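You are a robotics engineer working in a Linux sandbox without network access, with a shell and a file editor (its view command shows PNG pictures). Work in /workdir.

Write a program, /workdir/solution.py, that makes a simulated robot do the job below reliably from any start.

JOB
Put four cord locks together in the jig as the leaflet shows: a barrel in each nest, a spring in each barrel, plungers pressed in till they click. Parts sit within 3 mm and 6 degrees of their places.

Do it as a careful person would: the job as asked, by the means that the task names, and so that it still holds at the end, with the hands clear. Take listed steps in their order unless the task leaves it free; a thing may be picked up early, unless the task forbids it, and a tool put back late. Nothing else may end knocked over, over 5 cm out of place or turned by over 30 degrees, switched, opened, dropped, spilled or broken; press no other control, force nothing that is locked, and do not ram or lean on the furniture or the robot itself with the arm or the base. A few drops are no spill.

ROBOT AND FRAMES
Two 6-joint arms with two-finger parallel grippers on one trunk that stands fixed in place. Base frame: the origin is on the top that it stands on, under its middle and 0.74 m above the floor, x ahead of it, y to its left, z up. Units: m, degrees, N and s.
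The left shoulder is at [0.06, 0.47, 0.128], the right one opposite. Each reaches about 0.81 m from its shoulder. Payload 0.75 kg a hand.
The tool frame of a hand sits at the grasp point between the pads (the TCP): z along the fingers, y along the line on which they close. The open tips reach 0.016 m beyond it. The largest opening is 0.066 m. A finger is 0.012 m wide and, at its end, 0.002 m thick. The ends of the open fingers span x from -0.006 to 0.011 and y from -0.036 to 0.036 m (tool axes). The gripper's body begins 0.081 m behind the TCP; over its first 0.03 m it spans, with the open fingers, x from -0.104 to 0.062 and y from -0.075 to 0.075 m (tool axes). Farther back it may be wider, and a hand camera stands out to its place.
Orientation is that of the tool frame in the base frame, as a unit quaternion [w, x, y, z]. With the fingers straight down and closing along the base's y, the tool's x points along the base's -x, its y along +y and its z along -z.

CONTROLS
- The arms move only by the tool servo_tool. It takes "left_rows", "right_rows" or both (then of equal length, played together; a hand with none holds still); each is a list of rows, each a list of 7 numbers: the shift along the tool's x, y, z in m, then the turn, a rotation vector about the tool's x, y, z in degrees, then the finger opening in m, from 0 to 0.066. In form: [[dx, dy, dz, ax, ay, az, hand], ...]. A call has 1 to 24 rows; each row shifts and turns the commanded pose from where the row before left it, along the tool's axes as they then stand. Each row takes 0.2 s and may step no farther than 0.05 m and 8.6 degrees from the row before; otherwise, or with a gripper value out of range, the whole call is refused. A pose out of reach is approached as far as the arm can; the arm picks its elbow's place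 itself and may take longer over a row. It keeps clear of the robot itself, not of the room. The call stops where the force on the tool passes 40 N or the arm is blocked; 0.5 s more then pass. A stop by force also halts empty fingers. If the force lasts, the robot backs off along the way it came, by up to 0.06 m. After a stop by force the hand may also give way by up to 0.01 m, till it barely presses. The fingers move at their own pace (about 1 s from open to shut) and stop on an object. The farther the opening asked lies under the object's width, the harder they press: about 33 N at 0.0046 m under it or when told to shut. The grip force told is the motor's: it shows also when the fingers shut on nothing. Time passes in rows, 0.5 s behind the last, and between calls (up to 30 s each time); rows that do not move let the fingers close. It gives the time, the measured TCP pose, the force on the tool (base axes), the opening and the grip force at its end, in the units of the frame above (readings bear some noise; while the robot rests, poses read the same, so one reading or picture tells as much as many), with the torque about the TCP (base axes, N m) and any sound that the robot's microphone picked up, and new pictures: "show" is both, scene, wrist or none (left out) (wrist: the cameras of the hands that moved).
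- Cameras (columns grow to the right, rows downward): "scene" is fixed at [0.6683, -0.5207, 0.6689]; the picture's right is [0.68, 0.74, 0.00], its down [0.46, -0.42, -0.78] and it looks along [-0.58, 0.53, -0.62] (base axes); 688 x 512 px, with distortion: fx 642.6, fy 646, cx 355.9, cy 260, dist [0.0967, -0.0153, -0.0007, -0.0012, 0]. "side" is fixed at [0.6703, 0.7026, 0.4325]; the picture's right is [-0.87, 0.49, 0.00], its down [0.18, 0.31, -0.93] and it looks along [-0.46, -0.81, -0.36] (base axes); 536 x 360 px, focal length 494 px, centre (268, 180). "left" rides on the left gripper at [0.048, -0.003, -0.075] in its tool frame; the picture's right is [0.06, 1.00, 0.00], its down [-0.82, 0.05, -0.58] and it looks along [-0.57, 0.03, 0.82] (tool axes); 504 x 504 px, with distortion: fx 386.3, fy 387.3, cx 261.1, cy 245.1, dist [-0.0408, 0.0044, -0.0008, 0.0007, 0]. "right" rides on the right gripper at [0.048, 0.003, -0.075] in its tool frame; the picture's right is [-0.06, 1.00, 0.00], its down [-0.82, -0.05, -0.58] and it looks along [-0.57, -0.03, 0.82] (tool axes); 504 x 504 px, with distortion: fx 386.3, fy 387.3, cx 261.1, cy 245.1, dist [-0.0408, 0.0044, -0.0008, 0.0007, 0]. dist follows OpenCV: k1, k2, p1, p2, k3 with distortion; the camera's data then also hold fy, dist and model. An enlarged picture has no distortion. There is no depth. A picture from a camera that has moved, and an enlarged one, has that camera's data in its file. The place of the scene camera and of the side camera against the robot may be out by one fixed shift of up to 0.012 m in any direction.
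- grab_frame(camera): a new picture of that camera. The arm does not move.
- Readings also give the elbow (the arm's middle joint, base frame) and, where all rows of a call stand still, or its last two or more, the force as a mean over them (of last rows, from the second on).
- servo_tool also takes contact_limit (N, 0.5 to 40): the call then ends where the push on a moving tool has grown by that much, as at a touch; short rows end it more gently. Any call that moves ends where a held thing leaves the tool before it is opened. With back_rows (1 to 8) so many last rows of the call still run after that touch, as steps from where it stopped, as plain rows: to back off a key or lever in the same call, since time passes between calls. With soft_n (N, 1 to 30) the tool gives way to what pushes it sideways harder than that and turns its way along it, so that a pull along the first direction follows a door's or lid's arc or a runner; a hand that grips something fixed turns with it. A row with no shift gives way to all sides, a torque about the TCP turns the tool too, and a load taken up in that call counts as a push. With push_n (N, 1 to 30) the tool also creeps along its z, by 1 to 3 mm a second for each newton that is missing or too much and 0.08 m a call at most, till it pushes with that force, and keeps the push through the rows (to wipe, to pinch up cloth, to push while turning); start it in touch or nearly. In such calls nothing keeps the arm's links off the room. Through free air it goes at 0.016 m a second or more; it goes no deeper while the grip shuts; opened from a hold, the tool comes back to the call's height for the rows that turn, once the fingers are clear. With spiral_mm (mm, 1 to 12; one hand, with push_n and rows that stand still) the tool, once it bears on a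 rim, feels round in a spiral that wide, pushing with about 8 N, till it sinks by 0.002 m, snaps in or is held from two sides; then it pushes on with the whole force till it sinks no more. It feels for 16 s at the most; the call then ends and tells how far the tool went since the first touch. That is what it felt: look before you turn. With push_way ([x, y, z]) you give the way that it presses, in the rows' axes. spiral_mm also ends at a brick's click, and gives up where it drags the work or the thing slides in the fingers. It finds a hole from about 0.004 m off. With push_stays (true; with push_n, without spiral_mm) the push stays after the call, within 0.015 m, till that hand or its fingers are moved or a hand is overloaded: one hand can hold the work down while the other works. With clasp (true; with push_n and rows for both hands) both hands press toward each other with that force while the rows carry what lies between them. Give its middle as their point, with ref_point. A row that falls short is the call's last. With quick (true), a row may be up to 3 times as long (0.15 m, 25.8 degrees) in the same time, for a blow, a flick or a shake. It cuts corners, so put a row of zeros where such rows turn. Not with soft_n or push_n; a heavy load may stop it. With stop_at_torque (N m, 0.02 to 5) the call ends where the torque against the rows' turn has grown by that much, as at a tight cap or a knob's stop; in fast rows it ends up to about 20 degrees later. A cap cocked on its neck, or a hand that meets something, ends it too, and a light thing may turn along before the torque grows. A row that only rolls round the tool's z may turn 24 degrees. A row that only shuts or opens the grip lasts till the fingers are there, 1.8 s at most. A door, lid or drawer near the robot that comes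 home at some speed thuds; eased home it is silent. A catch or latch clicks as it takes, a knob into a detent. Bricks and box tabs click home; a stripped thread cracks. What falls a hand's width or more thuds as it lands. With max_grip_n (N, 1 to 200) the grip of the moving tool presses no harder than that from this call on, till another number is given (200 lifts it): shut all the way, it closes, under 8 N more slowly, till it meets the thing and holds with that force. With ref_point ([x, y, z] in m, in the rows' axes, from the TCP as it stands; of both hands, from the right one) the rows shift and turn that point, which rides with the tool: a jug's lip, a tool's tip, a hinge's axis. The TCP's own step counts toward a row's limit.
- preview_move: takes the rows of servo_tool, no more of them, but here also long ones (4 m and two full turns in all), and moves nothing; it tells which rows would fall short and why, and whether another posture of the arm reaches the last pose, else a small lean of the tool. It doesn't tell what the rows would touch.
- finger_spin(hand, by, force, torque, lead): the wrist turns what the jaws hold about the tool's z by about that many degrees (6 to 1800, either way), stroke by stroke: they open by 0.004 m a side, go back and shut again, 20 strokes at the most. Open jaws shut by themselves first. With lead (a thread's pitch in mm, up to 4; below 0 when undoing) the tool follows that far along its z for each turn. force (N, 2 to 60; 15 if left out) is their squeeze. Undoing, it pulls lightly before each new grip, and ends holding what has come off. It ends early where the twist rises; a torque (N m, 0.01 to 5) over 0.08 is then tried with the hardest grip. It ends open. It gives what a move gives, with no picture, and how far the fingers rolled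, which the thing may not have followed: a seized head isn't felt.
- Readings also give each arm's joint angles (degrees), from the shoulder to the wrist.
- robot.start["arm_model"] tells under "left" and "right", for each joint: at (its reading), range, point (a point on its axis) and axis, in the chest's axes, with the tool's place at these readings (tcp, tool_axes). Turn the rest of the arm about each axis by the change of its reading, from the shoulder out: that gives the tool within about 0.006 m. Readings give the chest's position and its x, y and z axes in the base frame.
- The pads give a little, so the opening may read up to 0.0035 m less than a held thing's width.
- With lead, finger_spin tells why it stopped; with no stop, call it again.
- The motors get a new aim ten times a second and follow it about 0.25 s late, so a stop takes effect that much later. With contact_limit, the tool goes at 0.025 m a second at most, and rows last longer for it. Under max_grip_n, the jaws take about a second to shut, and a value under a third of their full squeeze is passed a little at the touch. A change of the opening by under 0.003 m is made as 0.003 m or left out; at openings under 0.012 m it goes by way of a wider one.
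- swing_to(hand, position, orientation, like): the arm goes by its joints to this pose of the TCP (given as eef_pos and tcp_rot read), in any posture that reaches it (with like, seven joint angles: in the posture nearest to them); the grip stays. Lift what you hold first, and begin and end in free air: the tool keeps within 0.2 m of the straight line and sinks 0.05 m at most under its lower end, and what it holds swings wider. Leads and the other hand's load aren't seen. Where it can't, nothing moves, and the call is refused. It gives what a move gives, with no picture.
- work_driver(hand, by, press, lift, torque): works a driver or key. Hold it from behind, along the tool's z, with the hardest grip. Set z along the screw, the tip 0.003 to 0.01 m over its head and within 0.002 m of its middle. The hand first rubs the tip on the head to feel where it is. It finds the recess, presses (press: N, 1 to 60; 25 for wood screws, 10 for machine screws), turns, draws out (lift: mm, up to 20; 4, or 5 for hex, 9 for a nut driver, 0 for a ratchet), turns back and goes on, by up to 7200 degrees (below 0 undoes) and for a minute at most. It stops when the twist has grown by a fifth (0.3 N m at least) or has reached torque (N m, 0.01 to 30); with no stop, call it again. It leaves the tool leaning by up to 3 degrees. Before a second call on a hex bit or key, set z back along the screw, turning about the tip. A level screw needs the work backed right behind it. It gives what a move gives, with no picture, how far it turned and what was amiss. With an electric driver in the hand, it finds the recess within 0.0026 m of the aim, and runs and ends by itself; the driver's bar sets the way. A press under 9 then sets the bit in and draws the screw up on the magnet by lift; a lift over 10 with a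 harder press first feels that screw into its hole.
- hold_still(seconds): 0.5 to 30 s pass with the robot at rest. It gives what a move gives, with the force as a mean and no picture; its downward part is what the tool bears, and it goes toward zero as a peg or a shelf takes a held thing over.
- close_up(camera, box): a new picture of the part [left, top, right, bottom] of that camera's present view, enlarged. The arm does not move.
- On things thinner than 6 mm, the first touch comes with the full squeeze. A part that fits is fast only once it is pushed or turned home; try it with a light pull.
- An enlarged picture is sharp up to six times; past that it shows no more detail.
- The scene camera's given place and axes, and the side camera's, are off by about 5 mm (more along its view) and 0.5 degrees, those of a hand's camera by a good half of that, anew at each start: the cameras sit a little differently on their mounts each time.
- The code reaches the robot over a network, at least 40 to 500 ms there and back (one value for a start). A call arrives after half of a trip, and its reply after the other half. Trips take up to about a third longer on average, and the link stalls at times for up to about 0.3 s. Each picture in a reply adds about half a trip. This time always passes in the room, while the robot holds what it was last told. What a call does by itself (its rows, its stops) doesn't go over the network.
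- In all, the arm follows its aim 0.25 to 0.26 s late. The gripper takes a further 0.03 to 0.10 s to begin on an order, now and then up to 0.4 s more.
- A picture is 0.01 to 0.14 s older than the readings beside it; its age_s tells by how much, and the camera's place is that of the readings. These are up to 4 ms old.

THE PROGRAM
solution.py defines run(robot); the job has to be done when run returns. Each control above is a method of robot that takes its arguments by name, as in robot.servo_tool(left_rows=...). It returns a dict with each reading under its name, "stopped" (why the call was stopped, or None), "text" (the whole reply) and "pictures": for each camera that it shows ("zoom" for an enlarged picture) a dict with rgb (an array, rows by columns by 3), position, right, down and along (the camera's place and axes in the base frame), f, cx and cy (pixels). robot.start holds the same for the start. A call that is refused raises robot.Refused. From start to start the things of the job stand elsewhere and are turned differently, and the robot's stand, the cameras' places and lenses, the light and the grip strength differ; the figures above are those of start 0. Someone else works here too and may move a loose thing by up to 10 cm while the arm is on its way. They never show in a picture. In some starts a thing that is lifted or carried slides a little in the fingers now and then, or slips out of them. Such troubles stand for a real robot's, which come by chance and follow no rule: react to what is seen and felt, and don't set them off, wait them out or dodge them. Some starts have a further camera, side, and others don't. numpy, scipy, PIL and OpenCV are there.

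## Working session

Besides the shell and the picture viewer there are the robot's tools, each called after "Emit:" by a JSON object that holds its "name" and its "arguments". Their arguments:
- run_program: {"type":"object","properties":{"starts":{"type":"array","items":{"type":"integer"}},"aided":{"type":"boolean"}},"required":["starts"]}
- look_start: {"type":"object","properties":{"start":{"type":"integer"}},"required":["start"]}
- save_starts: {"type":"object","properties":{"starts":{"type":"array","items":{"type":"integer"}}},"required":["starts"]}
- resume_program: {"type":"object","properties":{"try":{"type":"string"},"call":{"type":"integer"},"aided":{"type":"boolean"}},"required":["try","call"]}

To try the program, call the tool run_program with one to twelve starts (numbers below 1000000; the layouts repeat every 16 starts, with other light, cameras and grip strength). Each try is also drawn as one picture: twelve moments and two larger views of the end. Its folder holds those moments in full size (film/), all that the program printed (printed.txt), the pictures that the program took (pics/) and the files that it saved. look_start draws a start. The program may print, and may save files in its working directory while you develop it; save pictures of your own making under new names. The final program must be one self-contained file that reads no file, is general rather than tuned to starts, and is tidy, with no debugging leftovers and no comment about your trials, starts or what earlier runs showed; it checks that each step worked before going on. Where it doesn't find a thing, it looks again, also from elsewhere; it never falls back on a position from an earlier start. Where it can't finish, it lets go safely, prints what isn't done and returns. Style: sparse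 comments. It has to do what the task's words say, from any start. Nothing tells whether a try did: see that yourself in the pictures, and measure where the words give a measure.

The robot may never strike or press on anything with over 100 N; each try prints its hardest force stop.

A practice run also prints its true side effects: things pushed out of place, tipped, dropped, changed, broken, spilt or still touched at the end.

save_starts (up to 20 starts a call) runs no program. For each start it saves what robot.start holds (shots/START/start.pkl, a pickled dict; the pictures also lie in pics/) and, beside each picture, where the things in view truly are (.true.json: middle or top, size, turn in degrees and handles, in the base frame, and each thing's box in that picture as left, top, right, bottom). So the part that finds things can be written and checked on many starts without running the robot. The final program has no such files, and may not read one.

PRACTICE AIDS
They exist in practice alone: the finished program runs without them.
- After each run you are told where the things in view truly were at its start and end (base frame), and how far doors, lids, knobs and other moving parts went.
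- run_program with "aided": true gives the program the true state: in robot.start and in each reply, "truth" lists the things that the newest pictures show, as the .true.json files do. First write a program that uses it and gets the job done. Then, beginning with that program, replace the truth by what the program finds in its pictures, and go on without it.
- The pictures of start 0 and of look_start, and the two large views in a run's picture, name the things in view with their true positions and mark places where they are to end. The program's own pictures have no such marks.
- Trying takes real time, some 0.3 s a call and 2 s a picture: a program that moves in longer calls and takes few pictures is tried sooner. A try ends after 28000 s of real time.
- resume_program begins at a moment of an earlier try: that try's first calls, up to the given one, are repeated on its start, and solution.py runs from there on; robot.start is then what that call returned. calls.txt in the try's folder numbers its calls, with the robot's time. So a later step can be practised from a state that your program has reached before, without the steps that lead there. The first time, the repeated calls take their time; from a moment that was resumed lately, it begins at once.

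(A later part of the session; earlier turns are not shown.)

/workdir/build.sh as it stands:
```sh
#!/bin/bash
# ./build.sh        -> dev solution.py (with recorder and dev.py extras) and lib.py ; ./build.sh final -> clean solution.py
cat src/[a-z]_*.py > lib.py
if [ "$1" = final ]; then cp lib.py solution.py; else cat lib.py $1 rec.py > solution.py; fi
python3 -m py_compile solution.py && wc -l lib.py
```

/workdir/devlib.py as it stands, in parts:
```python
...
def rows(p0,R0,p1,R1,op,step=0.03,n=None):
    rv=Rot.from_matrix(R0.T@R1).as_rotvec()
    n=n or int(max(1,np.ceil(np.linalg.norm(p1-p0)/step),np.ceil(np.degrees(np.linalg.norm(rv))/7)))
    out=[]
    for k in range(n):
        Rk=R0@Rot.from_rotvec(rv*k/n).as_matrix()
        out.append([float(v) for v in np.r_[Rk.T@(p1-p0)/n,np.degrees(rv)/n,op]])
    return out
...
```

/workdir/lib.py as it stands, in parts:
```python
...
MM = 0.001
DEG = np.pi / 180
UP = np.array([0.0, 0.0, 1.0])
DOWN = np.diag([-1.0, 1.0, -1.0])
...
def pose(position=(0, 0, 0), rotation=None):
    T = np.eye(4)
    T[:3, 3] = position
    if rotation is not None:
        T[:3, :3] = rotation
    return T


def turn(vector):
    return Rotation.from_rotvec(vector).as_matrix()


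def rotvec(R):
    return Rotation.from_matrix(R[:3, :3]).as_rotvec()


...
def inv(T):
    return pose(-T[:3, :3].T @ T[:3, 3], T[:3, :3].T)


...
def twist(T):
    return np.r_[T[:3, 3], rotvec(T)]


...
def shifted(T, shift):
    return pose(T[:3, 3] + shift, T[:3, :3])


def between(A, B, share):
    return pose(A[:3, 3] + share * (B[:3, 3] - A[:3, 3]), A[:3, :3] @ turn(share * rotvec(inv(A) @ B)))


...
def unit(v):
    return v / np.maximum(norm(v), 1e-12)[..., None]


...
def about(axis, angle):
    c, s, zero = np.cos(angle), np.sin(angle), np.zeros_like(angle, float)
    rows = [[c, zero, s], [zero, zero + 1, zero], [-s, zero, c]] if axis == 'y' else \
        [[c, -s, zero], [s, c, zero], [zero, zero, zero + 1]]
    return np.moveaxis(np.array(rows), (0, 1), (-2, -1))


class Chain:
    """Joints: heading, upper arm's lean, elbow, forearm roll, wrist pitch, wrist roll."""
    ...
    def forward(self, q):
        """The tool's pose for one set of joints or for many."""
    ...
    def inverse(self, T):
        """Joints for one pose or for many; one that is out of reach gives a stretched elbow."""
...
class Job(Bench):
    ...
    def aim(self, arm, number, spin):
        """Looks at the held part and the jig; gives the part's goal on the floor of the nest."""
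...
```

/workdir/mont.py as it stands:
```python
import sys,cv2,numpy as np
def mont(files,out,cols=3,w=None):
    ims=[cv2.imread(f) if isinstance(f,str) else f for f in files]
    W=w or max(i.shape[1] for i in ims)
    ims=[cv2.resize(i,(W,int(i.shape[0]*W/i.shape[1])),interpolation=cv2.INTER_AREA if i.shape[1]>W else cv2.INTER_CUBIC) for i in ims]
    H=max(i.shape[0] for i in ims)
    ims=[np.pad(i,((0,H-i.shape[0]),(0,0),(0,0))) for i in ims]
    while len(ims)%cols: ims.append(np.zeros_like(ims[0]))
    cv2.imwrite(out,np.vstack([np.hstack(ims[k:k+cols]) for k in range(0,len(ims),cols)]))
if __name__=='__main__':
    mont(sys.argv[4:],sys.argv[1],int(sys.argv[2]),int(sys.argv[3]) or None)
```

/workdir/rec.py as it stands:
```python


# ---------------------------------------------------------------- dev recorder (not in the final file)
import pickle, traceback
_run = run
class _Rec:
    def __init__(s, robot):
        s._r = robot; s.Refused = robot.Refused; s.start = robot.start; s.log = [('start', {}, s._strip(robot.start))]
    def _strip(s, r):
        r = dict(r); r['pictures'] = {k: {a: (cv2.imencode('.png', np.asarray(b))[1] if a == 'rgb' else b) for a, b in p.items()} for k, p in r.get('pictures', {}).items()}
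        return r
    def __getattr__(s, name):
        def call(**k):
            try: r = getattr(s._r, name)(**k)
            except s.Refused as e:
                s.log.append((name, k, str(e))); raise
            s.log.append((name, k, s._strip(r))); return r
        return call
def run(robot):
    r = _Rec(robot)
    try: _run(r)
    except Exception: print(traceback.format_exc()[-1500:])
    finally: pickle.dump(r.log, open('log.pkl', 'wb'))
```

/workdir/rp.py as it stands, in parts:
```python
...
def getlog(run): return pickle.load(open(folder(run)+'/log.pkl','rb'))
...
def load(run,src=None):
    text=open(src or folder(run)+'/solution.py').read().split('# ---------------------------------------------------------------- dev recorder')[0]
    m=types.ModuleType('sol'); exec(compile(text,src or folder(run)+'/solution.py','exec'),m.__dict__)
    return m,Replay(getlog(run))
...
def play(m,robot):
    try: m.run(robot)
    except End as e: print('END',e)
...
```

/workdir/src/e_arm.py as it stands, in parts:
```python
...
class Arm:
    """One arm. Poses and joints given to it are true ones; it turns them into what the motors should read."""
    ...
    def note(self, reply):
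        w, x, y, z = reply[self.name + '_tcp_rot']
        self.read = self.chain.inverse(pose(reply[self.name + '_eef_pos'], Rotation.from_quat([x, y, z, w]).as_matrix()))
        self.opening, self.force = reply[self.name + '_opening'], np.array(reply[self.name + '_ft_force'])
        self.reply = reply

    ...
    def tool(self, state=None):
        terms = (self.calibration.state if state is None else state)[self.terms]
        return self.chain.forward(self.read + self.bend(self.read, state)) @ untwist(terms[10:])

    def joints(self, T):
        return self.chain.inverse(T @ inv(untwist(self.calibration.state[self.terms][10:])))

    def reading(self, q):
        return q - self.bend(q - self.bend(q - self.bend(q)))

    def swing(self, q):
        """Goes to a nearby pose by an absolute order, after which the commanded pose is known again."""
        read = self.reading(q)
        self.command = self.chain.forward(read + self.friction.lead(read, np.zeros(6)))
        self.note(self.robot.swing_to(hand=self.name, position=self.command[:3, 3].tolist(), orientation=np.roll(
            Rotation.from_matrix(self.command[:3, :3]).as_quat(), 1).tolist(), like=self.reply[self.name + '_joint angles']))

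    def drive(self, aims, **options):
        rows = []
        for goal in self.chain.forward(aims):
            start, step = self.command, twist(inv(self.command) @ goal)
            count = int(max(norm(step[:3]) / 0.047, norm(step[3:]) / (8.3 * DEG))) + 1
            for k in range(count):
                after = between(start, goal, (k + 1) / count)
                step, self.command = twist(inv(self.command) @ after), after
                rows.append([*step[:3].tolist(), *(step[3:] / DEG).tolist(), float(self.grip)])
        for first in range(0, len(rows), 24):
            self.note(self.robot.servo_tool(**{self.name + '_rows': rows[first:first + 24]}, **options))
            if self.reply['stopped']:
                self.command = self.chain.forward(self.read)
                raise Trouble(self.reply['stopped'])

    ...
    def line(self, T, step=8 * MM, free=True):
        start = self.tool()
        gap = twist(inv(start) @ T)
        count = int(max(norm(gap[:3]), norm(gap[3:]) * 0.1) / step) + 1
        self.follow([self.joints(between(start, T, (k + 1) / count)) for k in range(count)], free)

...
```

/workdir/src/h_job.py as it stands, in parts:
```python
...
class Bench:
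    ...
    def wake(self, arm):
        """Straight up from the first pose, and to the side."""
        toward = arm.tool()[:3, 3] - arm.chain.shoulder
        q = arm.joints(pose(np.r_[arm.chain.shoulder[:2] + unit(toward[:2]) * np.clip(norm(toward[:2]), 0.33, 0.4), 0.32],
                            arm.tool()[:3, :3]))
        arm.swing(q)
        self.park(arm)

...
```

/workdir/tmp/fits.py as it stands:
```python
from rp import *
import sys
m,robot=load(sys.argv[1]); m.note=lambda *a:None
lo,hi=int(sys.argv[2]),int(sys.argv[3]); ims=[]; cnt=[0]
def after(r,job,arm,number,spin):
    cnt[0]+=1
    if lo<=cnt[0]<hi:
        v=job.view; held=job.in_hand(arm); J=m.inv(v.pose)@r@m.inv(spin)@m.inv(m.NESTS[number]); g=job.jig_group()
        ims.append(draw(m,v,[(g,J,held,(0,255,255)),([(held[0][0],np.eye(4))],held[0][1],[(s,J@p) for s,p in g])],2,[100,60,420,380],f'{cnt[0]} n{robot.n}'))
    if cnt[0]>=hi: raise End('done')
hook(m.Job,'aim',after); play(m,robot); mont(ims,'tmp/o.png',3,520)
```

View /workdir/tmp/o.png

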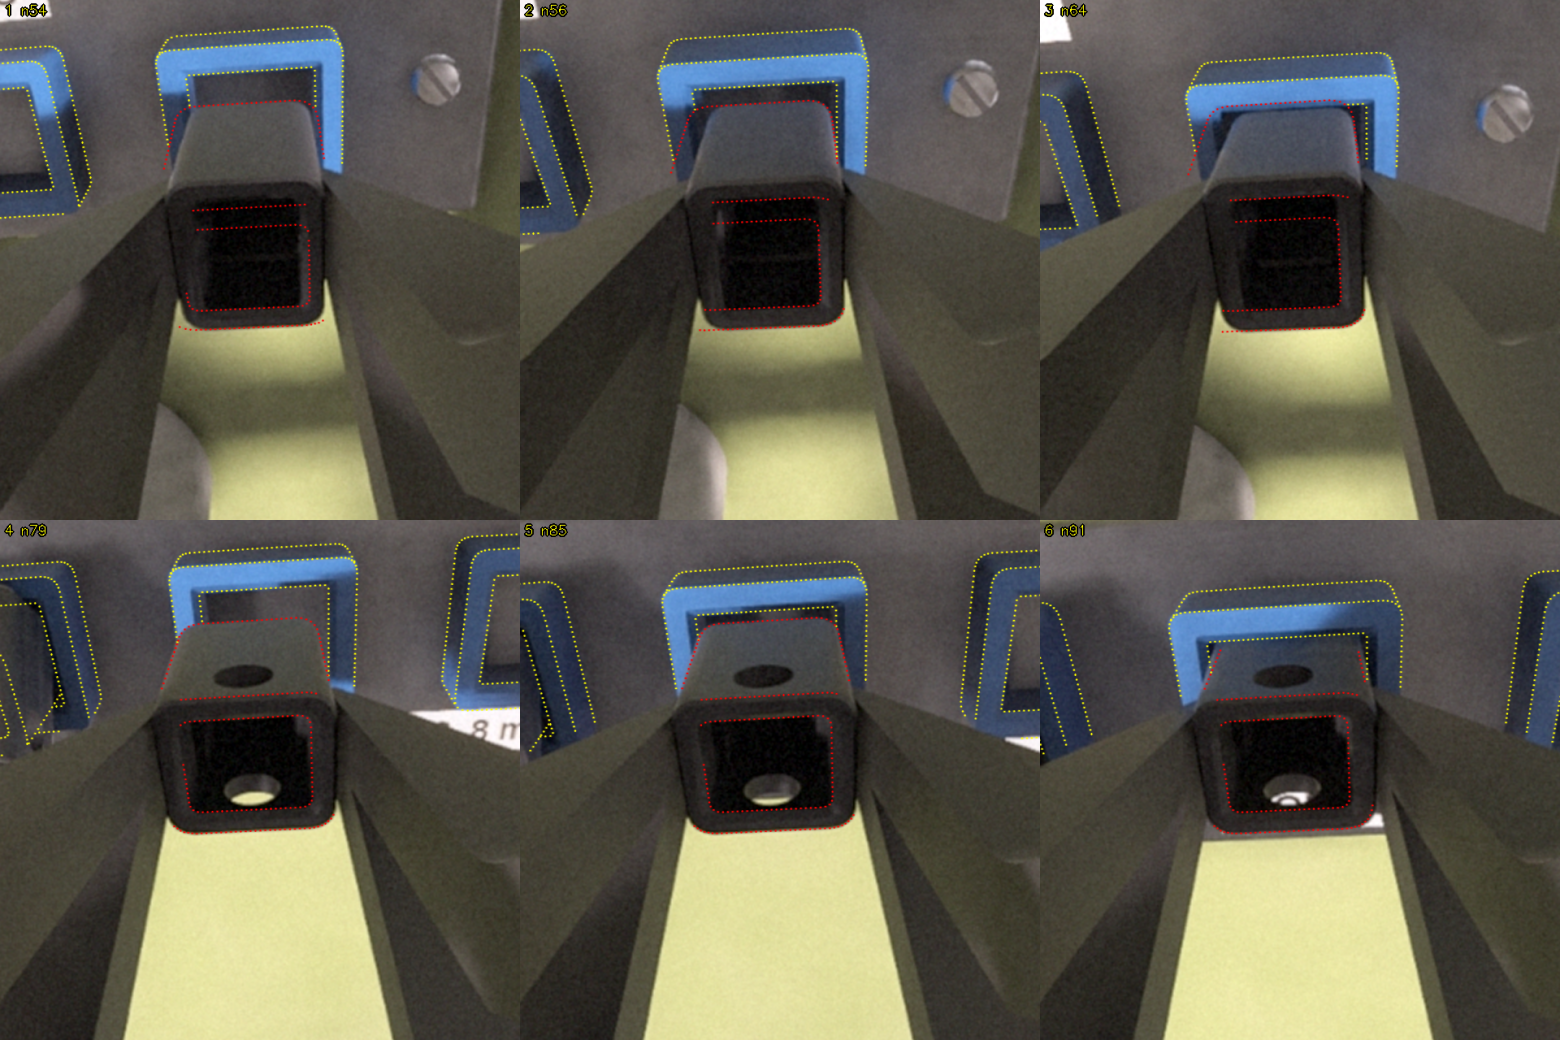

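```bash
cd /workdir
cat > tmp/fr.py <<'E'
from rp import *
import sys
m,robot=load(sys.argv[1]); m.note=lambda *a:None
L=[]
of=m.Arm.follow
def follow(arm,path,free=True):
    r0=arm.read.copy(); c0=arm.chain.inverse(arm.command); got=[]
    od=arm.drive
    def drive(aims,**k): got.append(np.array(aims)); return od(aims,**k)
    arm.drive=drive
    try: of(arm,path,free)
    finally: del arm.drive
    L.append(dict(n=robot.n,arm=arm.name,r0=r0,c0=c0,aims=got[0],goal=arm.reading(path[-1]),r1=arm.read.copy(),free=free,F=arm.force.copy(),M=np.array(arm.reply[arm.name+'_wrist_torque']),load=arm.load and arm.load.name,t=arm.reply['time_s'],T=arm.chain.forward(arm.read)))
m.Arm.follow=follow
play(m,robot); pickle.dump(L,open('tmp/fr_%s.pkl'%sys.argv[1],'wb'))
E
(./py tmp/fr.py 009_start0 & ./py tmp/fr.py 009_start3; wait); cat > tmp/fr2.py <<'E'
from rp import *
import sys
L=pickle.load(open('tmp/fr_%s.pkl'%sys.argv[1],'rb')); D=np.pi/180
for l in L:
    if int(sys.argv[2])<=l['n']<int(sys.argv[3]):
        s=l['n'],l['arm'][0],int(l['free']),len(l['aims'])
        print(*s,'q2 %.0f'%(l['r1'][1]/D),*['| want %5.2f got %5.2f lead %5.2f rest %5.2f'%((l['goal']-l['r0'])[j]/D,(l['r1']-l['r0'])[j]/D,(l['aims'][-2]-l['r1'])[j]/D,(l['aims'][-1]-l['r1'])[j]/D) for j in (0,1,2,4)],l['F'])
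E
./py tmp/fr2.py 009_start3 85 165
```

```text
85 r 1 5 q2 35 | want  0.07 got  0.15 lead  0.29 rest  0.08 | want -0.11 got -0.33 lead -2.25 rest -1.03 | want -0.13 got  0.10 lead -0.78 rest -0.71 | want  0.13 got -0.02 lead  0.39 rest  0.27 [ 0.1  4.9 -0.2]
86 r 1 5 q2 35 | want -0.08 got -0.14 lead  0.01 rest  0.20 | want  0.22 got  0.43 lead -0.24 rest -1.40 | want -0.23 got -0.13 lead -0.84 rest -0.67 | want  0.15 got  0.17 lead  0.35 rest  0.16 [ 1.3  9.6 -0.2]
87 r 1 5 q2 35 | want  0.06 got  0.03 lead  0.35 rest  0.18 | want -0.21 got -0.22 lead -2.33 rest -1.25 | want -0.10 got -0.14 lead -0.76 rest -0.56 | want -0.02 got  0.22 lead -0.07 rest -0.07 [ -2.4 -10.3  -3.9]
89 r 1 5 q2 35 | want -0.06 got -0.01 lead -0.06 rest  0.11 | want  0.22 got  0.19 lead -0.14 rest -1.23 | want -0.12 got -0.08 lead -0.81 rest -0.63 | want  0.02 got  0.02 lead  0.17 rest  0.17 [-0.3  1.  -1.8]
90 r 0 10 q2 36 | want -0.05 got -0.02 lead -0.06 rest  0.12 | want  0.63 got  0.61 lead -0.14 rest -1.24 | want  0.63 got  0.61 lead -0.40 rest -0.59 | want -1.27 got -1.32 lead  0.05 rest  0.22 [ 0.  -2.6 -2.2]
91 r 0 9 q2 36 | want -0.02 got -0.01 lead  0.13 rest  0.13 | want  0.53 got  0.21 lead  0.17 rest -0.94 | want  0.53 got  0.72 lead -0.61 rest -0.80 | want -0.98 got -1.16 lead  0.17 rest  0.35 [-0.2 -1.6 -1.5]
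94 r 0 8 q2 34 | want  0.00 got  0.04 lead  0.10 rest  0.10 | want -2.18 got -2.33 lead -2.15 rest -1.08 | want -2.62 got -2.27 lead -1.16 rest -0.95 | want  4.79 got  4.71 lead  0.43 rest  0.25 [-1.1 -9.2 -5.5]
96 r 1 16 q2 3 | want -39.38 got -39.37 lead -0.03 rest  0.13 | want -31.08 got -30.64 lead -1.63 rest -1.10 | want 41.72 got 41.48 lead  0.17 rest -0.33 | want -10.91 got -10.96 lead -0.11 rest  0.12 [ 3.2  2.9 -0.5]
98 r 1 7 q2 6 | want -0.23 got -0.45 lead  0.20 rest  0.36 | want  2.59 got  2.47 lead -0.02 rest -0.76 | want  2.44 got  2.54 lead -0.02 rest -0.57 | want -5.23 got -5.39 lead  0.05 rest  0.26 [-0.1  0.7 -0.6]
99 r 1 10 q2 8 | want  0.23 got  0.04 lead  0.49 rest  0.38 | want  2.80 got  2.75 lead -0.00 rest -0.83 | want  1.62 got  1.41 lead  0.21 rest -0.30 | want -4.23 got -3.93 lead -0.31 rest -0.15 [-3.  -1.5 -2.3]
100 r 1 5 q2 9 | want  0.19 got  0.02 lead  0.61 rest  0.44 | want  0.05 got  0.30 lead -0.28 rest -1.11 | want  0.21 got -0.04 lead  0.35 rest -0.20 | want -0.30 got -0.10 lead -0.36 rest -0.12 [-1.  -0.2 -4.1]
102 r 0 10 q2 3 | want  0.13 got  0.18 lead  0.49 rest  0.27 | want -5.80 got -5.64 lead -1.67 rest -0.99 | want -4.02 got -4.40 lead -0.68 rest -0.00 | want  9.70 got  9.75 lead  0.26 rest -0.04 [ 1.7  2.9 -0.4]
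103 r 1 18 q2 45 | want 40.38 got 40.44 lead  0.45 rest  0.21 | want 42.24 got 42.09 lead -0.06 rest -1.35 | want -59.26 got -58.82 lead -1.17 rest -0.88 | want 17.40 got 17.41 lead  0.36 rest  0.11 [-0.8 -4.8 -1. ]
105 r 1 6 q2 46 | want -0.13 got -0.01 lead -0.08 rest  0.13 | want  0.66 got  0.67 lead -0.12 rest -1.46 | want  0.95 got  0.94 lead -0.15 rest -0.60 | want -2.00 got -1.73 lead -0.39 rest -0.15 [0.8 7.1 0.1]
106 r 1 5 q2 46 | want -0.12 got -0.13 lead -0.04 rest  0.22 | want -0.01 got -0.13 lead -1.33 rest -1.33 | want  0.02 got  0.24 lead -0.84 rest -0.84 | want -0.27 got -0.68 lead  0.10 rest  0.43 [ 1.2  7.  -0.7]
107 r 1 5 q2 46 | want  0.01 got -0.01 lead  0.23 rest  0.23 | want  0.12 got  0.03 lead -0.02 rest -1.36 | want -0.23 got -0.11 lead -1.18 rest -0.73 | want  0.41 got  0.31 lead  0.46 rest  0.23 [ 1.2  2.7 -2. ]
109 r 1 5 q2 46 | want  0.04 got  0.11 lead  0.41 rest  0.15 | want  0.24 got  0.40 lead -0.22 rest -1.58 | want -0.22 got -0.32 lead -1.03 rest -0.54 | want  0.14 got  0.27 lead  0.30 rest  0.04 [-0.4 -2.9 -3.5]
110 r 1 5 q2 46 | want -0.07 got -0.22 lead  0.11 rest  0.34 | want -0.15 got -0.52 lead -2.43 rest -1.10 | want  0.11 got  0.46 lead -0.50 rest -0.97 | want -0.13 got -0.28 lead  0.06 rest  0.28 [-1.3 -5.5 -4. ]
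111 r 1 5 q2 46 | want  0.15 got  0.16 lead  0.42 rest  0.23 | want  0.37 got  0.31 lead -0.09 rest -1.26 | want -0.35 got -0.21 lead -1.22 rest -0.88 | want  0.15 got  0.12 lead  0.38 rest  0.21 [-0.6 -7.1 -3. ]
112 r 1 5 q2 46 | want -0.01 got  0.03 lead  0.19 rest  0.19 | want  0.06 got -0.06 lead  0.01 rest -1.18 | want -0.14 got  0.00 lead -1.32 rest -0.93 | want  0.02 got -0.18 lead  0.39 rest  0.39 [-1.1 -5.8 -2.7]
113 r 1 5 q2 46 | want -0.04 got -0.01 lead  0.02 rest  0.21 | want  0.11 got  0.47 lead -0.41 rest -1.63 | want -0.15 got -0.68 lead -0.71 rest -0.28 | want  0.20 got  0.55 lead  0.02 rest -0.16 [-1.  -4.7 -3.1]
114 r 0 10 q2 46 | want -0.03 got -0.03 lead  0.23 rest  0.23 | want  0.12 got -0.03 lead -0.09 rest -1.22 | want  1.28 got  0.94 lead -0.06 rest -0.35 | want -1.57 got -1.26 lead -0.31 rest -0.22 [ 1.6 15.3  5.7]
115 r 0 11 q2 46 | want  0.00 got  0.01 lead  0.22 rest  0.22 | want  0.56 got -0.42 lead  0.74 rest -0.40 | want  0.92 got  0.82 lead -0.30 rest -0.59 | want -1.31 got -0.88 lead -0.42 rest -0.34 [-1.9 -7.2  2.3]
118 r 0 8 q2 45 | want  0.00 got -0.09 lead  0.32 rest  0.32 | want -1.59 got -1.29 lead -2.75 rest -1.64 | want -3.12 got -3.36 lead -0.75 rest -0.45 | want  4.71 got  4.80 lead  0.10 rest  0.01 [-0.4  4.8 -1.2]
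121 r 1 26 q2 3 | want -76.78 got -76.54 lead -0.13 rest  0.06 | want -42.35 got -41.79 lead -1.80 rest -1.30 | want 13.78 got 13.61 lead  0.27 rest -0.37 | want 29.02 got 28.81 lead  0.34 rest  0.21 [ 0.9  1.2 -3. ]
122 l 1 14 q2 5 | want -28.39 got -28.24 lead -0.55 rest -0.36 | want  2.08 got  2.04 lead  0.03 rest -0.80 | want 24.47 got 24.74 lead  0.23 rest -0.70 | want -5.55 got -5.66 lead -0.28 rest  0.10 [-2.7  3.5 -4.6]
124 l 1 13 q2 3 | want 27.76 got 27.94 lead -0.21 rest -0.45 | want -2.14 got -2.04 lead -1.69 rest -0.88 | want -23.39 got -23.73 lead -1.05 rest -0.18 | want  5.66 got  5.55 lead  0.51 rest  0.15 [10.  -2.   9.5]
126 r 1 17 q2 11 | want 27.48 got 27.52 lead  0.43 rest  0.17 | want  8.50 got  8.55 lead -0.28 rest -1.14 | want 15.43 got 15.18 lead  0.36 rest -0.26 | want -12.83 got -12.86 lead  0.32 rest  0.12 [ 3.3  2.6 -0.4]
128 r 1 15 q2 2 | want -27.76 got -27.59 lead -0.22 rest  0.03 | want -9.11 got -9.04 lead -1.76 rest -1.04 | want -15.01 got -15.52 lead -0.67 rest  0.10 | want 13.08 got 13.02 lead  0.38 rest  0.15 [7.8 1.4 7.1]
131 l 1 32 q2 2 | want -103.98 got -104.32 lead -0.17 rest  0.01 | want -1.03 got -1.09 lead -1.57 rest -0.73 | want 24.46 got 24.57 lead  0.26 rest -0.52 | want -23.22 got -23.38 lead -0.17 rest  0.24 [ 0.1  0.2 -2.8]
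135 l 1 33 q2 2 | want 104.14 got 104.49 lead -0.50 rest -0.57 | want  0.99 got  0.87 lead  0.15 rest -0.68 | want -24.24 got -24.20 lead -1.21 rest -0.48 | want 23.49 got 23.58 lead  0.38 rest  0.04 [ 3.6 -1.5  5.5]
138 r 1 32 q2 1 | want 103.02 got 103.08 lead  0.39 rest  0.08 | want -1.07 got -1.37 lead -1.41 rest -0.69 | want 24.73 got 25.01 lead  0.09 rest -0.46 | want -23.03 got -22.71 lead -0.46 rest -0.21 [-1.8  1.7 -0.5]
142 r 1 32 q2 3 | want -103.26 got -103.20 lead -0.21 rest  0.07 | want  1.30 got  1.53 lead -0.50 rest -1.15 | want -24.51 got -24.80 lead -0.44 rest  0.02 | want 22.77 got 22.79 lead  0.33 rest -0.05 [-3.6  0.3 -5.5]
144 l 1 26 q2 -6 | want -13.14 got -13.14 lead -0.32 rest -0.37 | want -8.57 got -8.57 lead -1.33 rest -0.56 | want 33.87 got 34.54 lead -0.26 rest -1.12 | want -43.32 got -43.41 lead -0.19 rest  0.21 [-2.1  1.7 -6.6]
147 l 1 26 q2 2 | want 12.79 got 12.85 lead -0.42 rest -0.39 | want  8.68 got  8.60 lead  0.19 rest -0.68 | want -34.58 got -34.85 lead -0.93 rest -0.38 | want 43.33 got 43.35 lead  0.39 rest  0.10 [ 8.5 -1.2  7.9]
149 r 1 27 q2 5 | want 17.61 got 17.93 lead  0.09 rest -0.21 | want  2.56 got  2.74 lead -0.60 rest -1.22 | want 20.47 got 20.04 lead  0.58 rest  0.23 | want -22.87 got -22.95 lead -0.31 rest  0.05 [8.1 3.6 5.9]
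152 r 1 27 q2 3 | want -17.98 got -18.00 lead -0.18 rest  0.03 | want -2.98 got -2.47 lead -2.08 rest -1.56 | want -19.75 got -20.20 lead -0.08 rest  0.42 | want 22.92 got 23.08 lead  0.18 rest -0.17 [ 5.5 -0.8  3.1]
154 l 1 27 q2 -0 | want -73.12 got -73.39 lead -0.03 rest -0.09 | want -2.77 got -2.94 lead -1.36 rest -0.49 | want 26.33 got 26.50 lead -0.24 rest -0.73 | want -23.34 got -23.45 lead -0.07 rest  0.24 [ 0.9 -0.7 -0.7]
157 l 1 27 q2 2 | want 73.33 got 73.14 lead -0.20 rest -0.07 | want  3.02 got  2.93 lead  0.25 rest -0.59 | want -26.23 got -26.02 lead -1.23 rest -0.82 | want 23.43 got 23.69 lead  0.14 rest -0.11 [ 2.  -0.7  1.9]
158 r 1 22 q2 33 | want 46.33 got 46.17 lead  0.36 rest  0.18 | want 30.47 got 30.07 lead -0.09 rest -1.22 | want -14.76 got -14.60 lead -0.08 rest -0.34 | want -3.73 got -3.67 lead -0.28 rest -0.09 [ 2.   1.2 -0.1]
160 r 1 13 q2 26 | want  7.47 got  7.42 lead  0.35 rest  0.12 | want -6.28 got -7.01 lead -1.86 rest -0.69 | want 31.40 got 31.74 lead -0.29 rest -0.51 | want -36.45 got -36.69 lead -0.04 rest  0.19 [-2.3 -2.6 -2.9]
162 r 1 8 q2 28 | want  0.19 got  0.10 lead  0.41 rest  0.16 | want  2.16 got  2.10 lead -0.18 rest -1.12 | want  2.46 got  2.34 lead -0.02 rest -0.15 | want -4.87 got -4.69 lead -0.33 rest -0.16 [5.2 7.6 2. ]
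163 r 1 5 q2 28 | want  0.08 got  0.13 lead  0.32 rest  0.05 | want  0.07 got  0.05 lead -0.19 rest -1.15 | want  0.12 got  0.07 lead -0.03 rest -0.18 | want -0.18 got -0.32 lead -0.10 rest  0.11 [1.4 4.  0. ]
164 r 1 5 q2 28 | want -0.05 got -0.34 lead  0.12 rest  0.38 | want  0.02 got -0.03 lead -1.12 rest -1.12 | want  0.06 got  0.14 lead -0.14 rest -0.31 | want  0.14 got  0.20 lead  0.12 rest -0.05 [-2.  -4.5 -2. ]
```

```bash
cd /workdir && cat > tmp/fr3.py <<'E'
from rp import *
import lib as m
D=np.pi/180
log=getlog('009_start3'); st=log[0][2]
print([k for k in log[90][2]]); print(log[90][1]); print(log[90][2]['text'][:700])
ims=[]
for run in('009_start3','009_start0'):
  L=pickle.load(open('tmp/fr_%s.pkl'%run,'rb'))
  for name in('right','left'):
    ch=m.Chain(st['arm_model'][name],np.array(st['chest position']))
    LL=[l for l in L if l['arm']==name]
    tau=[];rest=[]
    for l in LL:
        q=l['r1']; T=ch.forward(q); J=[]
        for j in range(6):
            T2=ch.forward(q+np.eye(6)[j]*1e-6); J.append(np.r_[(T2[:3,3]-T[:3,3]),m.rotvec(T2[:3,:3]@T[:3,:3].T)]/1e-6)
        tau.append(np.array(J)@np.r_[l['F'],l['M']]); rest.append((l['aims'][-1]-q)/D)
    tau=np.array(tau);rest=np.array(rest); Q=np.array([l['r1'] for l in LL])
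    for j in range(6):
        A=np.c_[rest[:,j],np.ones(len(Q)),np.sin(Q[:,1]),np.sin(Q[:,1]+Q[:,2])]
        c=np.linalg.lstsq(A,tau[:,j],rcond=None)[0]
        print(run,name,j,'coef',c,'sd tau %.3f res %.3f -> deg %.3f'%(tau[:,j].std(),(tau[:,j]-A@c).std(),(tau[:,j]-A@c).std()/abs(c[0])))
E
./py tmp/fr3.py
```

```text
['stopped', 'text', 'time_s', 'left_eef_pos', 'left_tcp_rot', 'left_ft_force', 'left_wrist_torque', 'left_opening', 'left_gripper_force', 'left_joint angles', 'left_elbow', 'right_eef_pos', 'right_tcp_rot', 'right_ft_force', 'right_wrist_torque', 'right_opening', 'right_gripper_force', 'right_joint angles', 'right_elbow', "right joints allow a turn about the tool's z of", 'chest position', 'chest axes', 'truth', 'pictures']
{'right_rows': [[-6.725504053110842e-05, -0.0021195024993617383, 0.009669883472161245, 1.1219268790514079, 0.07623081873660899, 0.18749831069165754, 0.0], [-3.53475011753146e-05, 6.985328048485229e-06, 0.001331307658455086, -0.005602118297039485, 0.01925954968755609, -0.03542952175015648, 0.0], [-3.590571729390757e-05, 6.8858289873439255e-06, 0.001331286418515376, -0.005599067123502338, 0.019232198770169923, -0.03545875701109877, 0.0], [-3.6462387838928634e-05, 6.785590495834992e-06, 0.0013312656026339686, -0.00567186158259785, 0.01918286327702868, -0.4891239415256368, 0.0], [-0.0008911800851960916, -9.684452604814472e-05, 0.001281294538088687, -0.04306822470439521, 0.19597660277780132, 0.2357371462002709, 0.0], [-4.361253344707661e-05, 5.615603753219775e-06, 0.001330852662505863, -0.005747175079377946, 0.018815043073661126, -0.034481975954614316, 0.0], [-4.41677029227594e-05, 5.506167962122249e-06, 0.0013308317277846704, -0.005743142619234229, 0.018786911051678797, -0.03451122217050298, 0.0], [0.0, 0.0, 0.0, -1.9868393732006192e-16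, 0.0, -3.2233585332284144e-18, 0.0], [0.0, 0.0, 0.0, 0.0, 0.0, 0.0, 0.0], [0.0009276730918445497, 0.002058179622195863, -0.009697297136307848, -1.0652086476817446, -0.3429512415970289, 0.13480323560472937, 0.0]]}
time_s: 208.5
left_eef_pos: [0.3681, 0.4381, 0.3244]
left_tcp_rot: [0.027, -0.003, 1.0, -0.002]
left_ft_force: [-0.1, -0.4, 0.7]
left_wrist_torque: [0.01, 0.01, -0.03]
left_opening: 0.066
left_gripper_force: 0.1
left_joint angles: [6.0, -8.8, 0.0, 81.3, -0.1, 104.5, 6.3]
left_elbow: [0.0729, 0.4691, 0.4343]
right_eef_pos: [0.1237, -0.0168, 0.0551]
right_tcp_rot: [-0.015, 0.001, 1.0, 0.011]
right_ft_force: [0.0, -2.6, -2.2]
right_wrist_torque: [0.41, -0.15, 0.0]
right_opening: 0.0228
right_gripper_force: 33.0
right_joint angles: [81.2, 24.7, 0.0, 89.1, 2.1, 65.2, 80.4]
right_elbow: [0.0881, -0.2931, 0.376]
right joints allow a turn about the tool's z of: [90.0, -250.0]
chest position: [-0.000
009_start3 right 0 coef [ 0.01 -0.34 -0.12  0.42] sd tau 0.312 res 0.311 -> deg 49.632
009_start3 right 1 coef [0.51 0.65 0.11 0.21] sd tau 1.316 res 1.306 -> deg 2.561
009_start3 right 2 coef [-0.61  1.96 -0.82 -2.49] sd tau 2.469 res 2.438 -> deg 3.993
009_start3 right 3 coef [-0.2  -0.05 -0.    0.07] sd tau 0.116 res 0.114 -> deg 0.567
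009_start3 right 4 coef [-0.72  0.34  0.59 -0.79] sd tau 1.490 res 1.469 -> deg 2.048
009_start3 right 5 coef [-0.    0.02  0.   -0.02] sd tau 0.031 res 0.031 -> deg 8.367
009_start3 left 0 coef [-0.38  0.03  0.11 -0.09] sd tau 0.261 res 0.257 -> deg 0.679
009_start3 left 1 coef [0.48 0.31 0.53 0.61] sd tau 1.146 res 1.142 -> deg 2.371
009_start3 left 2 coef [-4.17  2.47  0.58 -4.63] sd tau 2.349 res 2.061 -> deg 0.495
009_start3 left 3 coef [-0.14 -0.24 -0.08  0.29] sd tau 0.132 res 0.130 -> deg 0.904
009_start3 left 4 coef [-1.45 -0.18 -0.6   0.35] sd tau 1.310 res 1.275 -> deg 0.877
009_start3 left 5 coef [-0.03  0.   -0.   -0.  ] sd tau 0.031 res 0.030 -> deg 0.891
009_start0 right 0 coef [-0.42  0.11  0.22 -0.21] sd tau 0.318 res 0.309 -> deg 0.736
009_start0 right 1 coef [-0.8   0.42 -0.66 -0.73] sd tau 1.136 res 1.116 -> deg 1.395
009_start0 right 2 coef [-2.23 -1.56 -0.17  1.38] sd tau 2.099 res 2.018 -> deg 0.903
009_start0 right 3 coef [-0.27  0.31  0.17 -0.38] sd tau 0.147 res 0.139 -> deg 0.524
009_start0 right 4 coef [-0.15 -0.37 -0.27  0.24] sd tau 1.131 res 1.128 -> deg 7.419
009_start0 right 5 coef [-0.01  0.03  0.01 -0.04] sd tau 0.030 res 0.030 -> deg 2.381
009_start0 left 0 coef [-0.53 -0.52 -0.21  0.6 ] sd tau 0.288 res 0.278 -> deg 0.524
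009_start0 left 1 coef [-1.78  0.9  -1.39 -2.04] sd tau 1.620 res 1.492 -> deg 0.836
009_start0 left 2 coef [-4.23  3.53 -0.13 -5.55] sd tau 2.484 res 2.227 -> deg 0.526
009_start0 left 3 coef [-0.31  0.25 -0.03 -0.28] sd tau 0.128 res 0.121 -> deg 0.394
009_start0 left 4 coef [-1.26  0.83  0.62 -1.33] sd tau 1.348 res 1.305 -> deg 1.038
009_start0 left 5 coef [ 0.01  0.14  0.01 -0.16] sd tau 0.030 res 0.028 -> deg 2.291
```

```bash
cd /workdir && cat > tmp/fr4.py <<'E'
from rp import *
D=np.pi/180
import cv2
W=np.full((1100,1500,3),255,np.uint8)
for r,(run,name) in enumerate((('009_start3','right'),('009_start0','right'))):
  L=[l for l in pickle.load(open('tmp/fr_%s.pkl'%run,'rb')) if l['arm']==name and l['free']]
  for c,j in enumerate((0,1,2,4)):
    x0=(c%2)*750; y0=r*550+(c//2)*275
    lead=np.array([(l['aims'][-2]-l['r1'])[j]/D for l in L]); mid=np.median(lead); sc=(200,70,130,200)[c]
    cv2.rectangle(W,(x0,y0),(x0+749,y0+274),(0,0,0)); cv2.putText(W,f'{run} q{j+1} grid 0.5deg mid {mid:.2f}',(x0+5,y0+15),0,0.5,(0,0,0))
    for g in np.arange(-4,2,0.5):
        y=int(y0+137-(g-mid)*sc)
        if y0<y<y0+274: cv2.line(W,(x0,y),(x0+749,y),(200,200,200) if g else (100,100,100))
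    for i,l in enumerate(L):
        way=(l['aims'][-2]-l['aims'][-1])[j]; y=int(y0+137-(lead[i]-mid)*sc)
        if abs(way)<1e-9 or not y0<y<y0+274: continue
        cv2.circle(W,(x0+10+int(i*730/len(L)),y),4 if len(l['aims'])>7 else 3,(0,0,255) if way>0 else (255,0,0),-1 if l['r1'][1]>25*D else 1)
cv2.imwrite('tmp/o.png',W)
E
./py tmp/fr4.py
```

```text
(no output)
```

View /workdir/tmp/o.png

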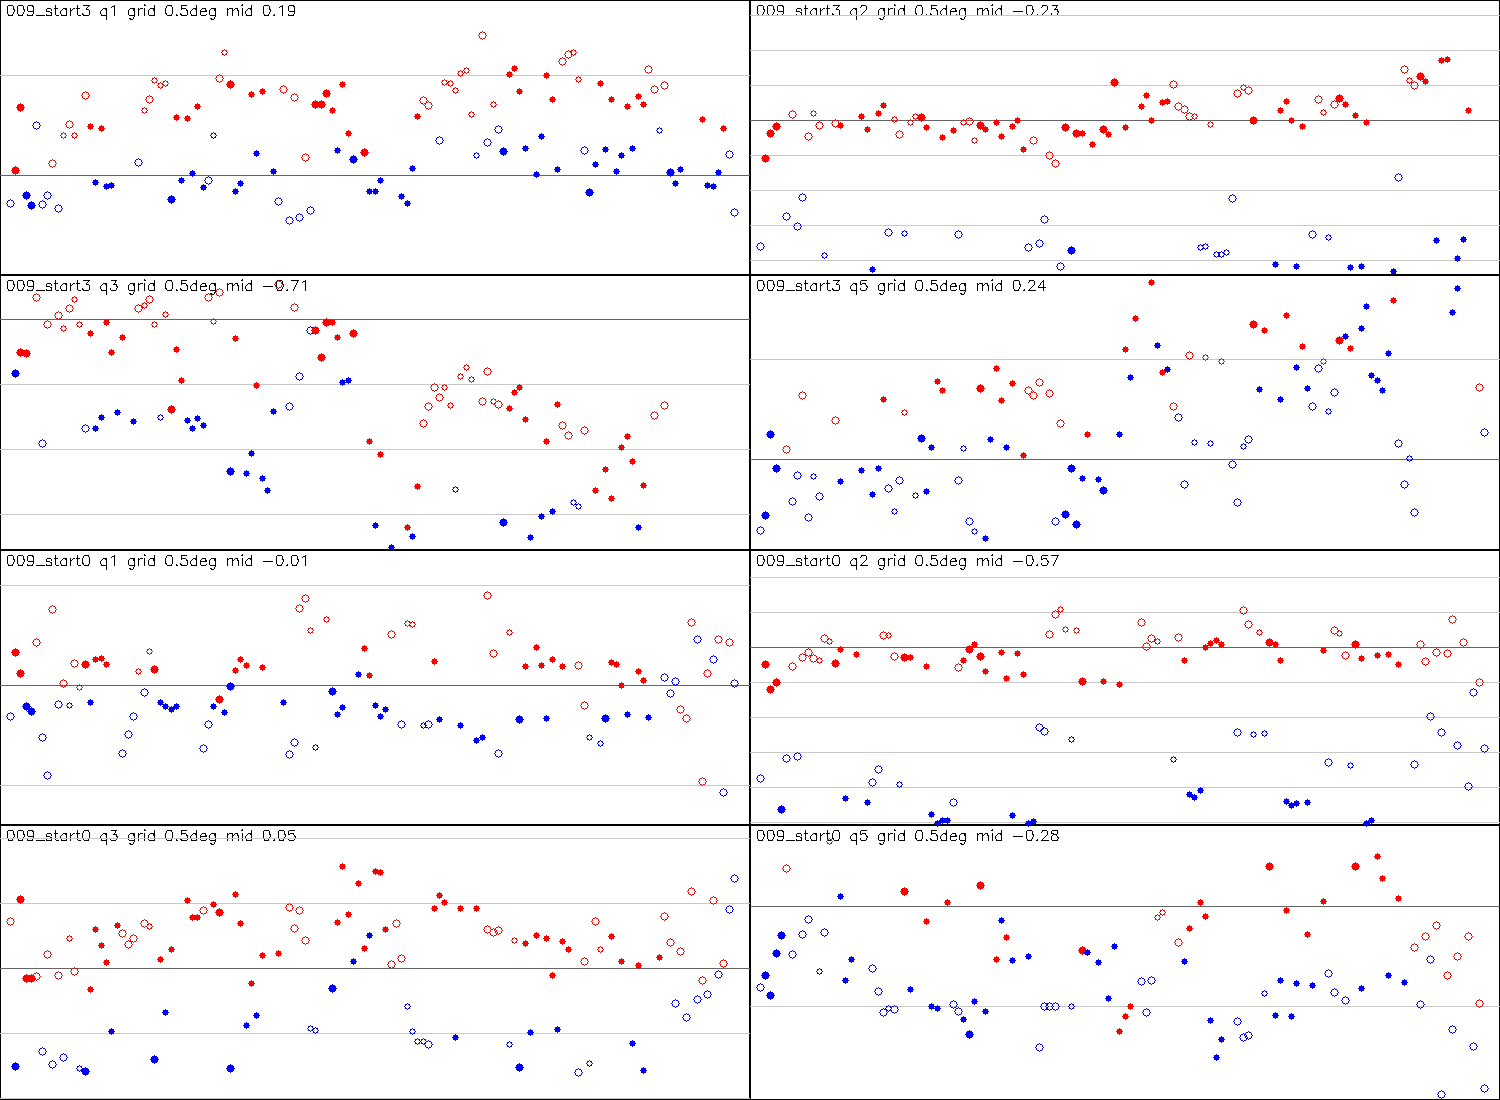

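```bash
cd /workdir && cat > tmp/fr5.py <<'E'
from rp import *
import lib as m
from scipy.spatial.transform import Rotation as Ro
D=np.pi/180
def meas(r,name):
    w,x,y,z=r[name+'_tcp_rot']; return m.pose(r[name+'_eef_pos'],Ro.from_quat([x,y,z,w]).as_matrix())
for run,name in(('009_start3','right'),('009_start0','right'),('009_start3','left')):
  log=getlog(run); st=log[0][2]; ch=m.Chain(st['arm_model'][name],np.array(st['chest position']))
  L={l['n']:l for l in pickle.load(open('tmp/fr_%s.pkl'%run,'rb')) if l['arm']==name and l['free']}
  for H in('base','after','mid','measured','measured_shift','euler','round4','round3'):
    C=None; last=st; X=[];Y=[]
    for n,(nm,k,r) in enumerate(log):
        if nm=='swing_to' and k['hand']==name:
            w,x,y,z=k['orientation']; C=m.pose(k['position'],Ro.from_quat([x,y,z,w]).as_matrix())
        if nm=='servo_tool' and name+'_rows' in k:
            if 'push_n' in k: break
            A=meas(last,name)[:3,:3] if H.startswith('meas') else C[:3,:3].copy()
            for row in k[name+'_rows']:
                row=np.array(row)
                if H=='round4': row=np.r_[row[:3].round(4),row[3:].round(1)]
                if H=='round3': row=np.r_[row[:3].round(4),row[3:].round(2)]
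                R=m.turn(row[3:6]*D) if H!='euler' else Ro.from_euler('xyz',row[3:6]*D).as_matrix()
                t={'after':R@row[:3],'mid':m.turn(row[3:6]*D/2)@row[:3]}.get(H,row[:3])
                prev=C; C=m.pose(C[:3,3]+A@t,(A@R@A.T@C[:3,:3]) if H=='measured' else C[:3,:3]@R); A=A@R
            if n in L:
                l=L[n]; way=np.sign(np.round(l['aims'][-2]-l['aims'][-1],9)); q=l['r1']
                X.append((way,np.sin(q[1]))); Y.append((ch.inverse(C)+l['aims'][-2]-l['aims'][-1]-q)/D)
        if nm!='grab_frame': last=r
    Y=np.array(Y); out=[]
    for j in range(6):
        w=np.array([x[0][j] for x in X]); s=np.array([x[1] for x in X]); ok=w!=0
        A=np.c_[np.ones(len(w)),s,w,w*s][ok]; c=np.linalg.lstsq(A,Y[ok,j],rcond=None)[0]; out.append((Y[ok,j]-A@c).std())
    print(run,name,H,len(Y),np.array(out))
E
./py tmp/fr5.py
```

```text
009_start3 right base 136 [0.13 0.31 0.55 0.12 0.31 0.3 ]
009_start3 right after 136 [62.63 21.8  16.19  1.86 11.6  39.54]
009_start3 right mid 136 [11.86 12.03 11.62  0.76  4.28 13.8 ]
009_start3 right measured 136 [1.45 4.38 9.96 1.5  7.43 2.01]
009_start3 right measured_shift 136 [0.76 3.5  8.23 0.26 5.48 1.29]
009_start3 right euler 136 [1.17 1.37 1.07 1.39 0.68 1.12]
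009_start3 right round4 136 [0.58 1.46 1.92 1.97 2.07 1.56]
009_start3 right round3 136 [0.09 0.15 0.23 0.11 0.17 0.19]
009_start0 right base 136 [0.14 0.21 0.27 0.16 0.21 0.23]
009_start0 right after 136 [23.91  6.71  6.72  1.78  5.56 22.82]
009_start0 right mid 136 [9.74 4.23 4.05 0.83 2.25 9.48]
009_start0 right measured 136 [2.56 3.22 4.61 3.15 3.4  1.63]
009_start0 right measured_shift 136 [0.67 2.55 4.19 0.29 2.51 1.11]
009_start0 right euler 136 [0.52 0.65 1.27 0.8  1.19 0.79]
009_start0 right round4 136 [0.72 0.53 1.07 0.67 0.71 0.79]
009_start0 right round3 136 [0.11 0.15 0.18 0.14 0.15 0.19]
009_start3 left base 33 [0.14 0.15 0.29 0.08 0.15 0.22]
009_start3 left after 33 [20.76 24.51 18.08  2.81 12.63 17.35]
009_start3 left mid 33 [ 8.44 10.79 11.71  1.46  3.92  6.82]
009_start3 left measured 33 [1.3  4.15 9.48 2.08 7.36 1.16]
009_start3 left measured_shift 33 [0.49 2.54 5.1  0.22 3.9  0.45]
009_start3 left euler 33 [0.86 2.03 1.45 1.68 1.57 1.26]
009_start3 left round4 33 [0.57 0.42 0.44 1.07 0.52 0.59]
009_start3 left round3 33 [0.12 0.12 0.26 0.09 0.15 0.15]
```

```bash
cd /workdir; python3 - <<'E'
s=open('tmp/fr5.py').read()
s=s.replace("for H in('base','after','mid','measured','measured_shift','euler','round4','round3'):","for H in('r42','r43','r44','r49','r92','r52','r54'):")
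s=s.replace("                if H=='round4'","                row=np.r_[row[:3].round(int(H[1])),row[3:].round(int(H[2]))]\n                if H=='round4'")
open('tmp/fr5.py','w').write(s)
E
./py tmp/fr5.py; head -c 900 <(sed -n '60,61p' runs/009_start3/calls.txt)
```

```text
009_start3 right r42 136 [0.09 0.15 0.23 0.11 0.17 0.19]
009_start3 right r43 136 [0.14 0.21 0.32 0.12 0.19 0.2 ]
009_start3 right r44 136 [0.14 0.21 0.31 0.12 0.19 0.2 ]
009_start3 right r49 136 [0.14 0.2  0.31 0.12 0.19 0.2 ]
009_start3 right r92 136 [0.18 0.24 0.41 0.11 0.29 0.27]
009_start3 right r52 136 [0.18 0.24 0.41 0.11 0.3  0.28]
009_start3 right r54 136 [0.13 0.31 0.56 0.12 0.32 0.31]
009_start0 right r42 136 [0.11 0.15 0.18 0.14 0.15 0.19]
009_start0 right r43 136 [0.12 0.16 0.19 0.16 0.15 0.21]
009_start0 right r44 136 [0.12 0.16 0.19 0.16 0.15 0.21]
009_start0 right r49 136 [0.12 0.16 0.19 0.16 0.15 0.21]
009_start0 right r92 136 [0.13 0.18 0.25 0.14 0.21 0.2 ]
009_start0 right r52 136 [0.12 0.19 0.25 0.14 0.21 0.2 ]
009_start0 right r54 136 [0.14 0.21 0.27 0.16 0.21 0.22]
009_start3 left r42 33 [0.12 0.12 0.26 0.09 0.15 0.15]
009_start3 left r43 33 [0.12 0.14 0.29 0.09 0.15 0.19]
009_start3 left r44 33 [0.12 0.14 0.29 0.09 0.15 0.19]
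009_start3 left r49 33 [0.12 0.14 0.29 0.09 0.15 0.19]
009_start3 left r92 33 [0.13 0.14 0.27 0.08 0.15 0.17]
009_start3 left r52 33 [0.13 0.14 0.27 0.08 0.15 0.17]
009_start3 left r54 33 [0.14 0.15 0.29 0.08 0.15 0.22]
60 150.8 s grab_frame
61 152.9 s servo_tool
```

```bash
cd /workdir && python3 - <<'E'
s=open('src/e_arm.py').read()
s=s.replace('''                after = between(start, goal, (k + 1) / count)
                step, self.command = twist(inv(self.command) @ after), after
                rows.append([*step[:3].tolist(), *(step[3:] / DEG).tolist(), float(self.grip)])
''','''                # The robot rounds each row, so the commanded pose is kept up with rounded steps.
                step = twist(inv(self.command) @ between(start, goal, (k + 1) / count))
                shift, angles = step[:3].round(4), (step[3:] / DEG).round(2)
                self.command = self.command @ pose(shift, turn(angles * DEG))
                rows.append([*shift.tolist(), *angles.tolist(), float(self.grip)])
''')
open('src/e_arm.py','w').write(s)
E
cat > tmp/exp1.py <<'E'

def run(robot):
    job = Job(robot); arm = job.arms[1]
    job.wake(job.arms[0]); job.wake(arm)
    P = pose((0.2, -0.02, 0.12), about('z', 0.0) @ DOWN)
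    arm.swing(arm.joints(shifted(P, UP * 0.1))); arm.swing(arm.joints(P))
    def show(label):
        note(label, (arm.chain.inverse(arm.command) - arm.read) / DEG, arm.tool()[:3, 3] / MM)
    radial = unit(np.r_[P[:2, 3] - arm.chain.shoulder[:2], 0])
    for name, way, count in (('down', -UP, 16), ('up', UP, 20), ('down', -UP, 20), ('out', radial, 8), ('in', -radial, 10)):
        for k in range(count):
            arm.drive([arm.chain.inverse(shifted(arm.command, way * 2 * MM))]); show(name)
            if k == count - 3:
                for t in (1, 3, 6):
                    arm.note(robot.hold_still(seconds=t)); show('  hold')
    random = np.random.default_rng(0)
    for k in range(12):
        T = shifted(P, random.normal(size=3) * 3 * MM)
        arm.line(shifted(T, UP * 0.012 + random.normal(size=3) * 2 * MM))
        errors = []
        for _ in range(3):
            arm.line(T); errors.append((arm.tool()[:3, 3] - T[:3, 3]) / MM)
        T = shifted(T, -UP * 0.006); arm.line(T, 1.5 * MM)
        note('settle', *errors, 'down', (arm.tool()[:3, 3] - T[:3, 3]) / MM)
E
./build.sh tmp/exp1.py
```

```text
1186 lib.py
```

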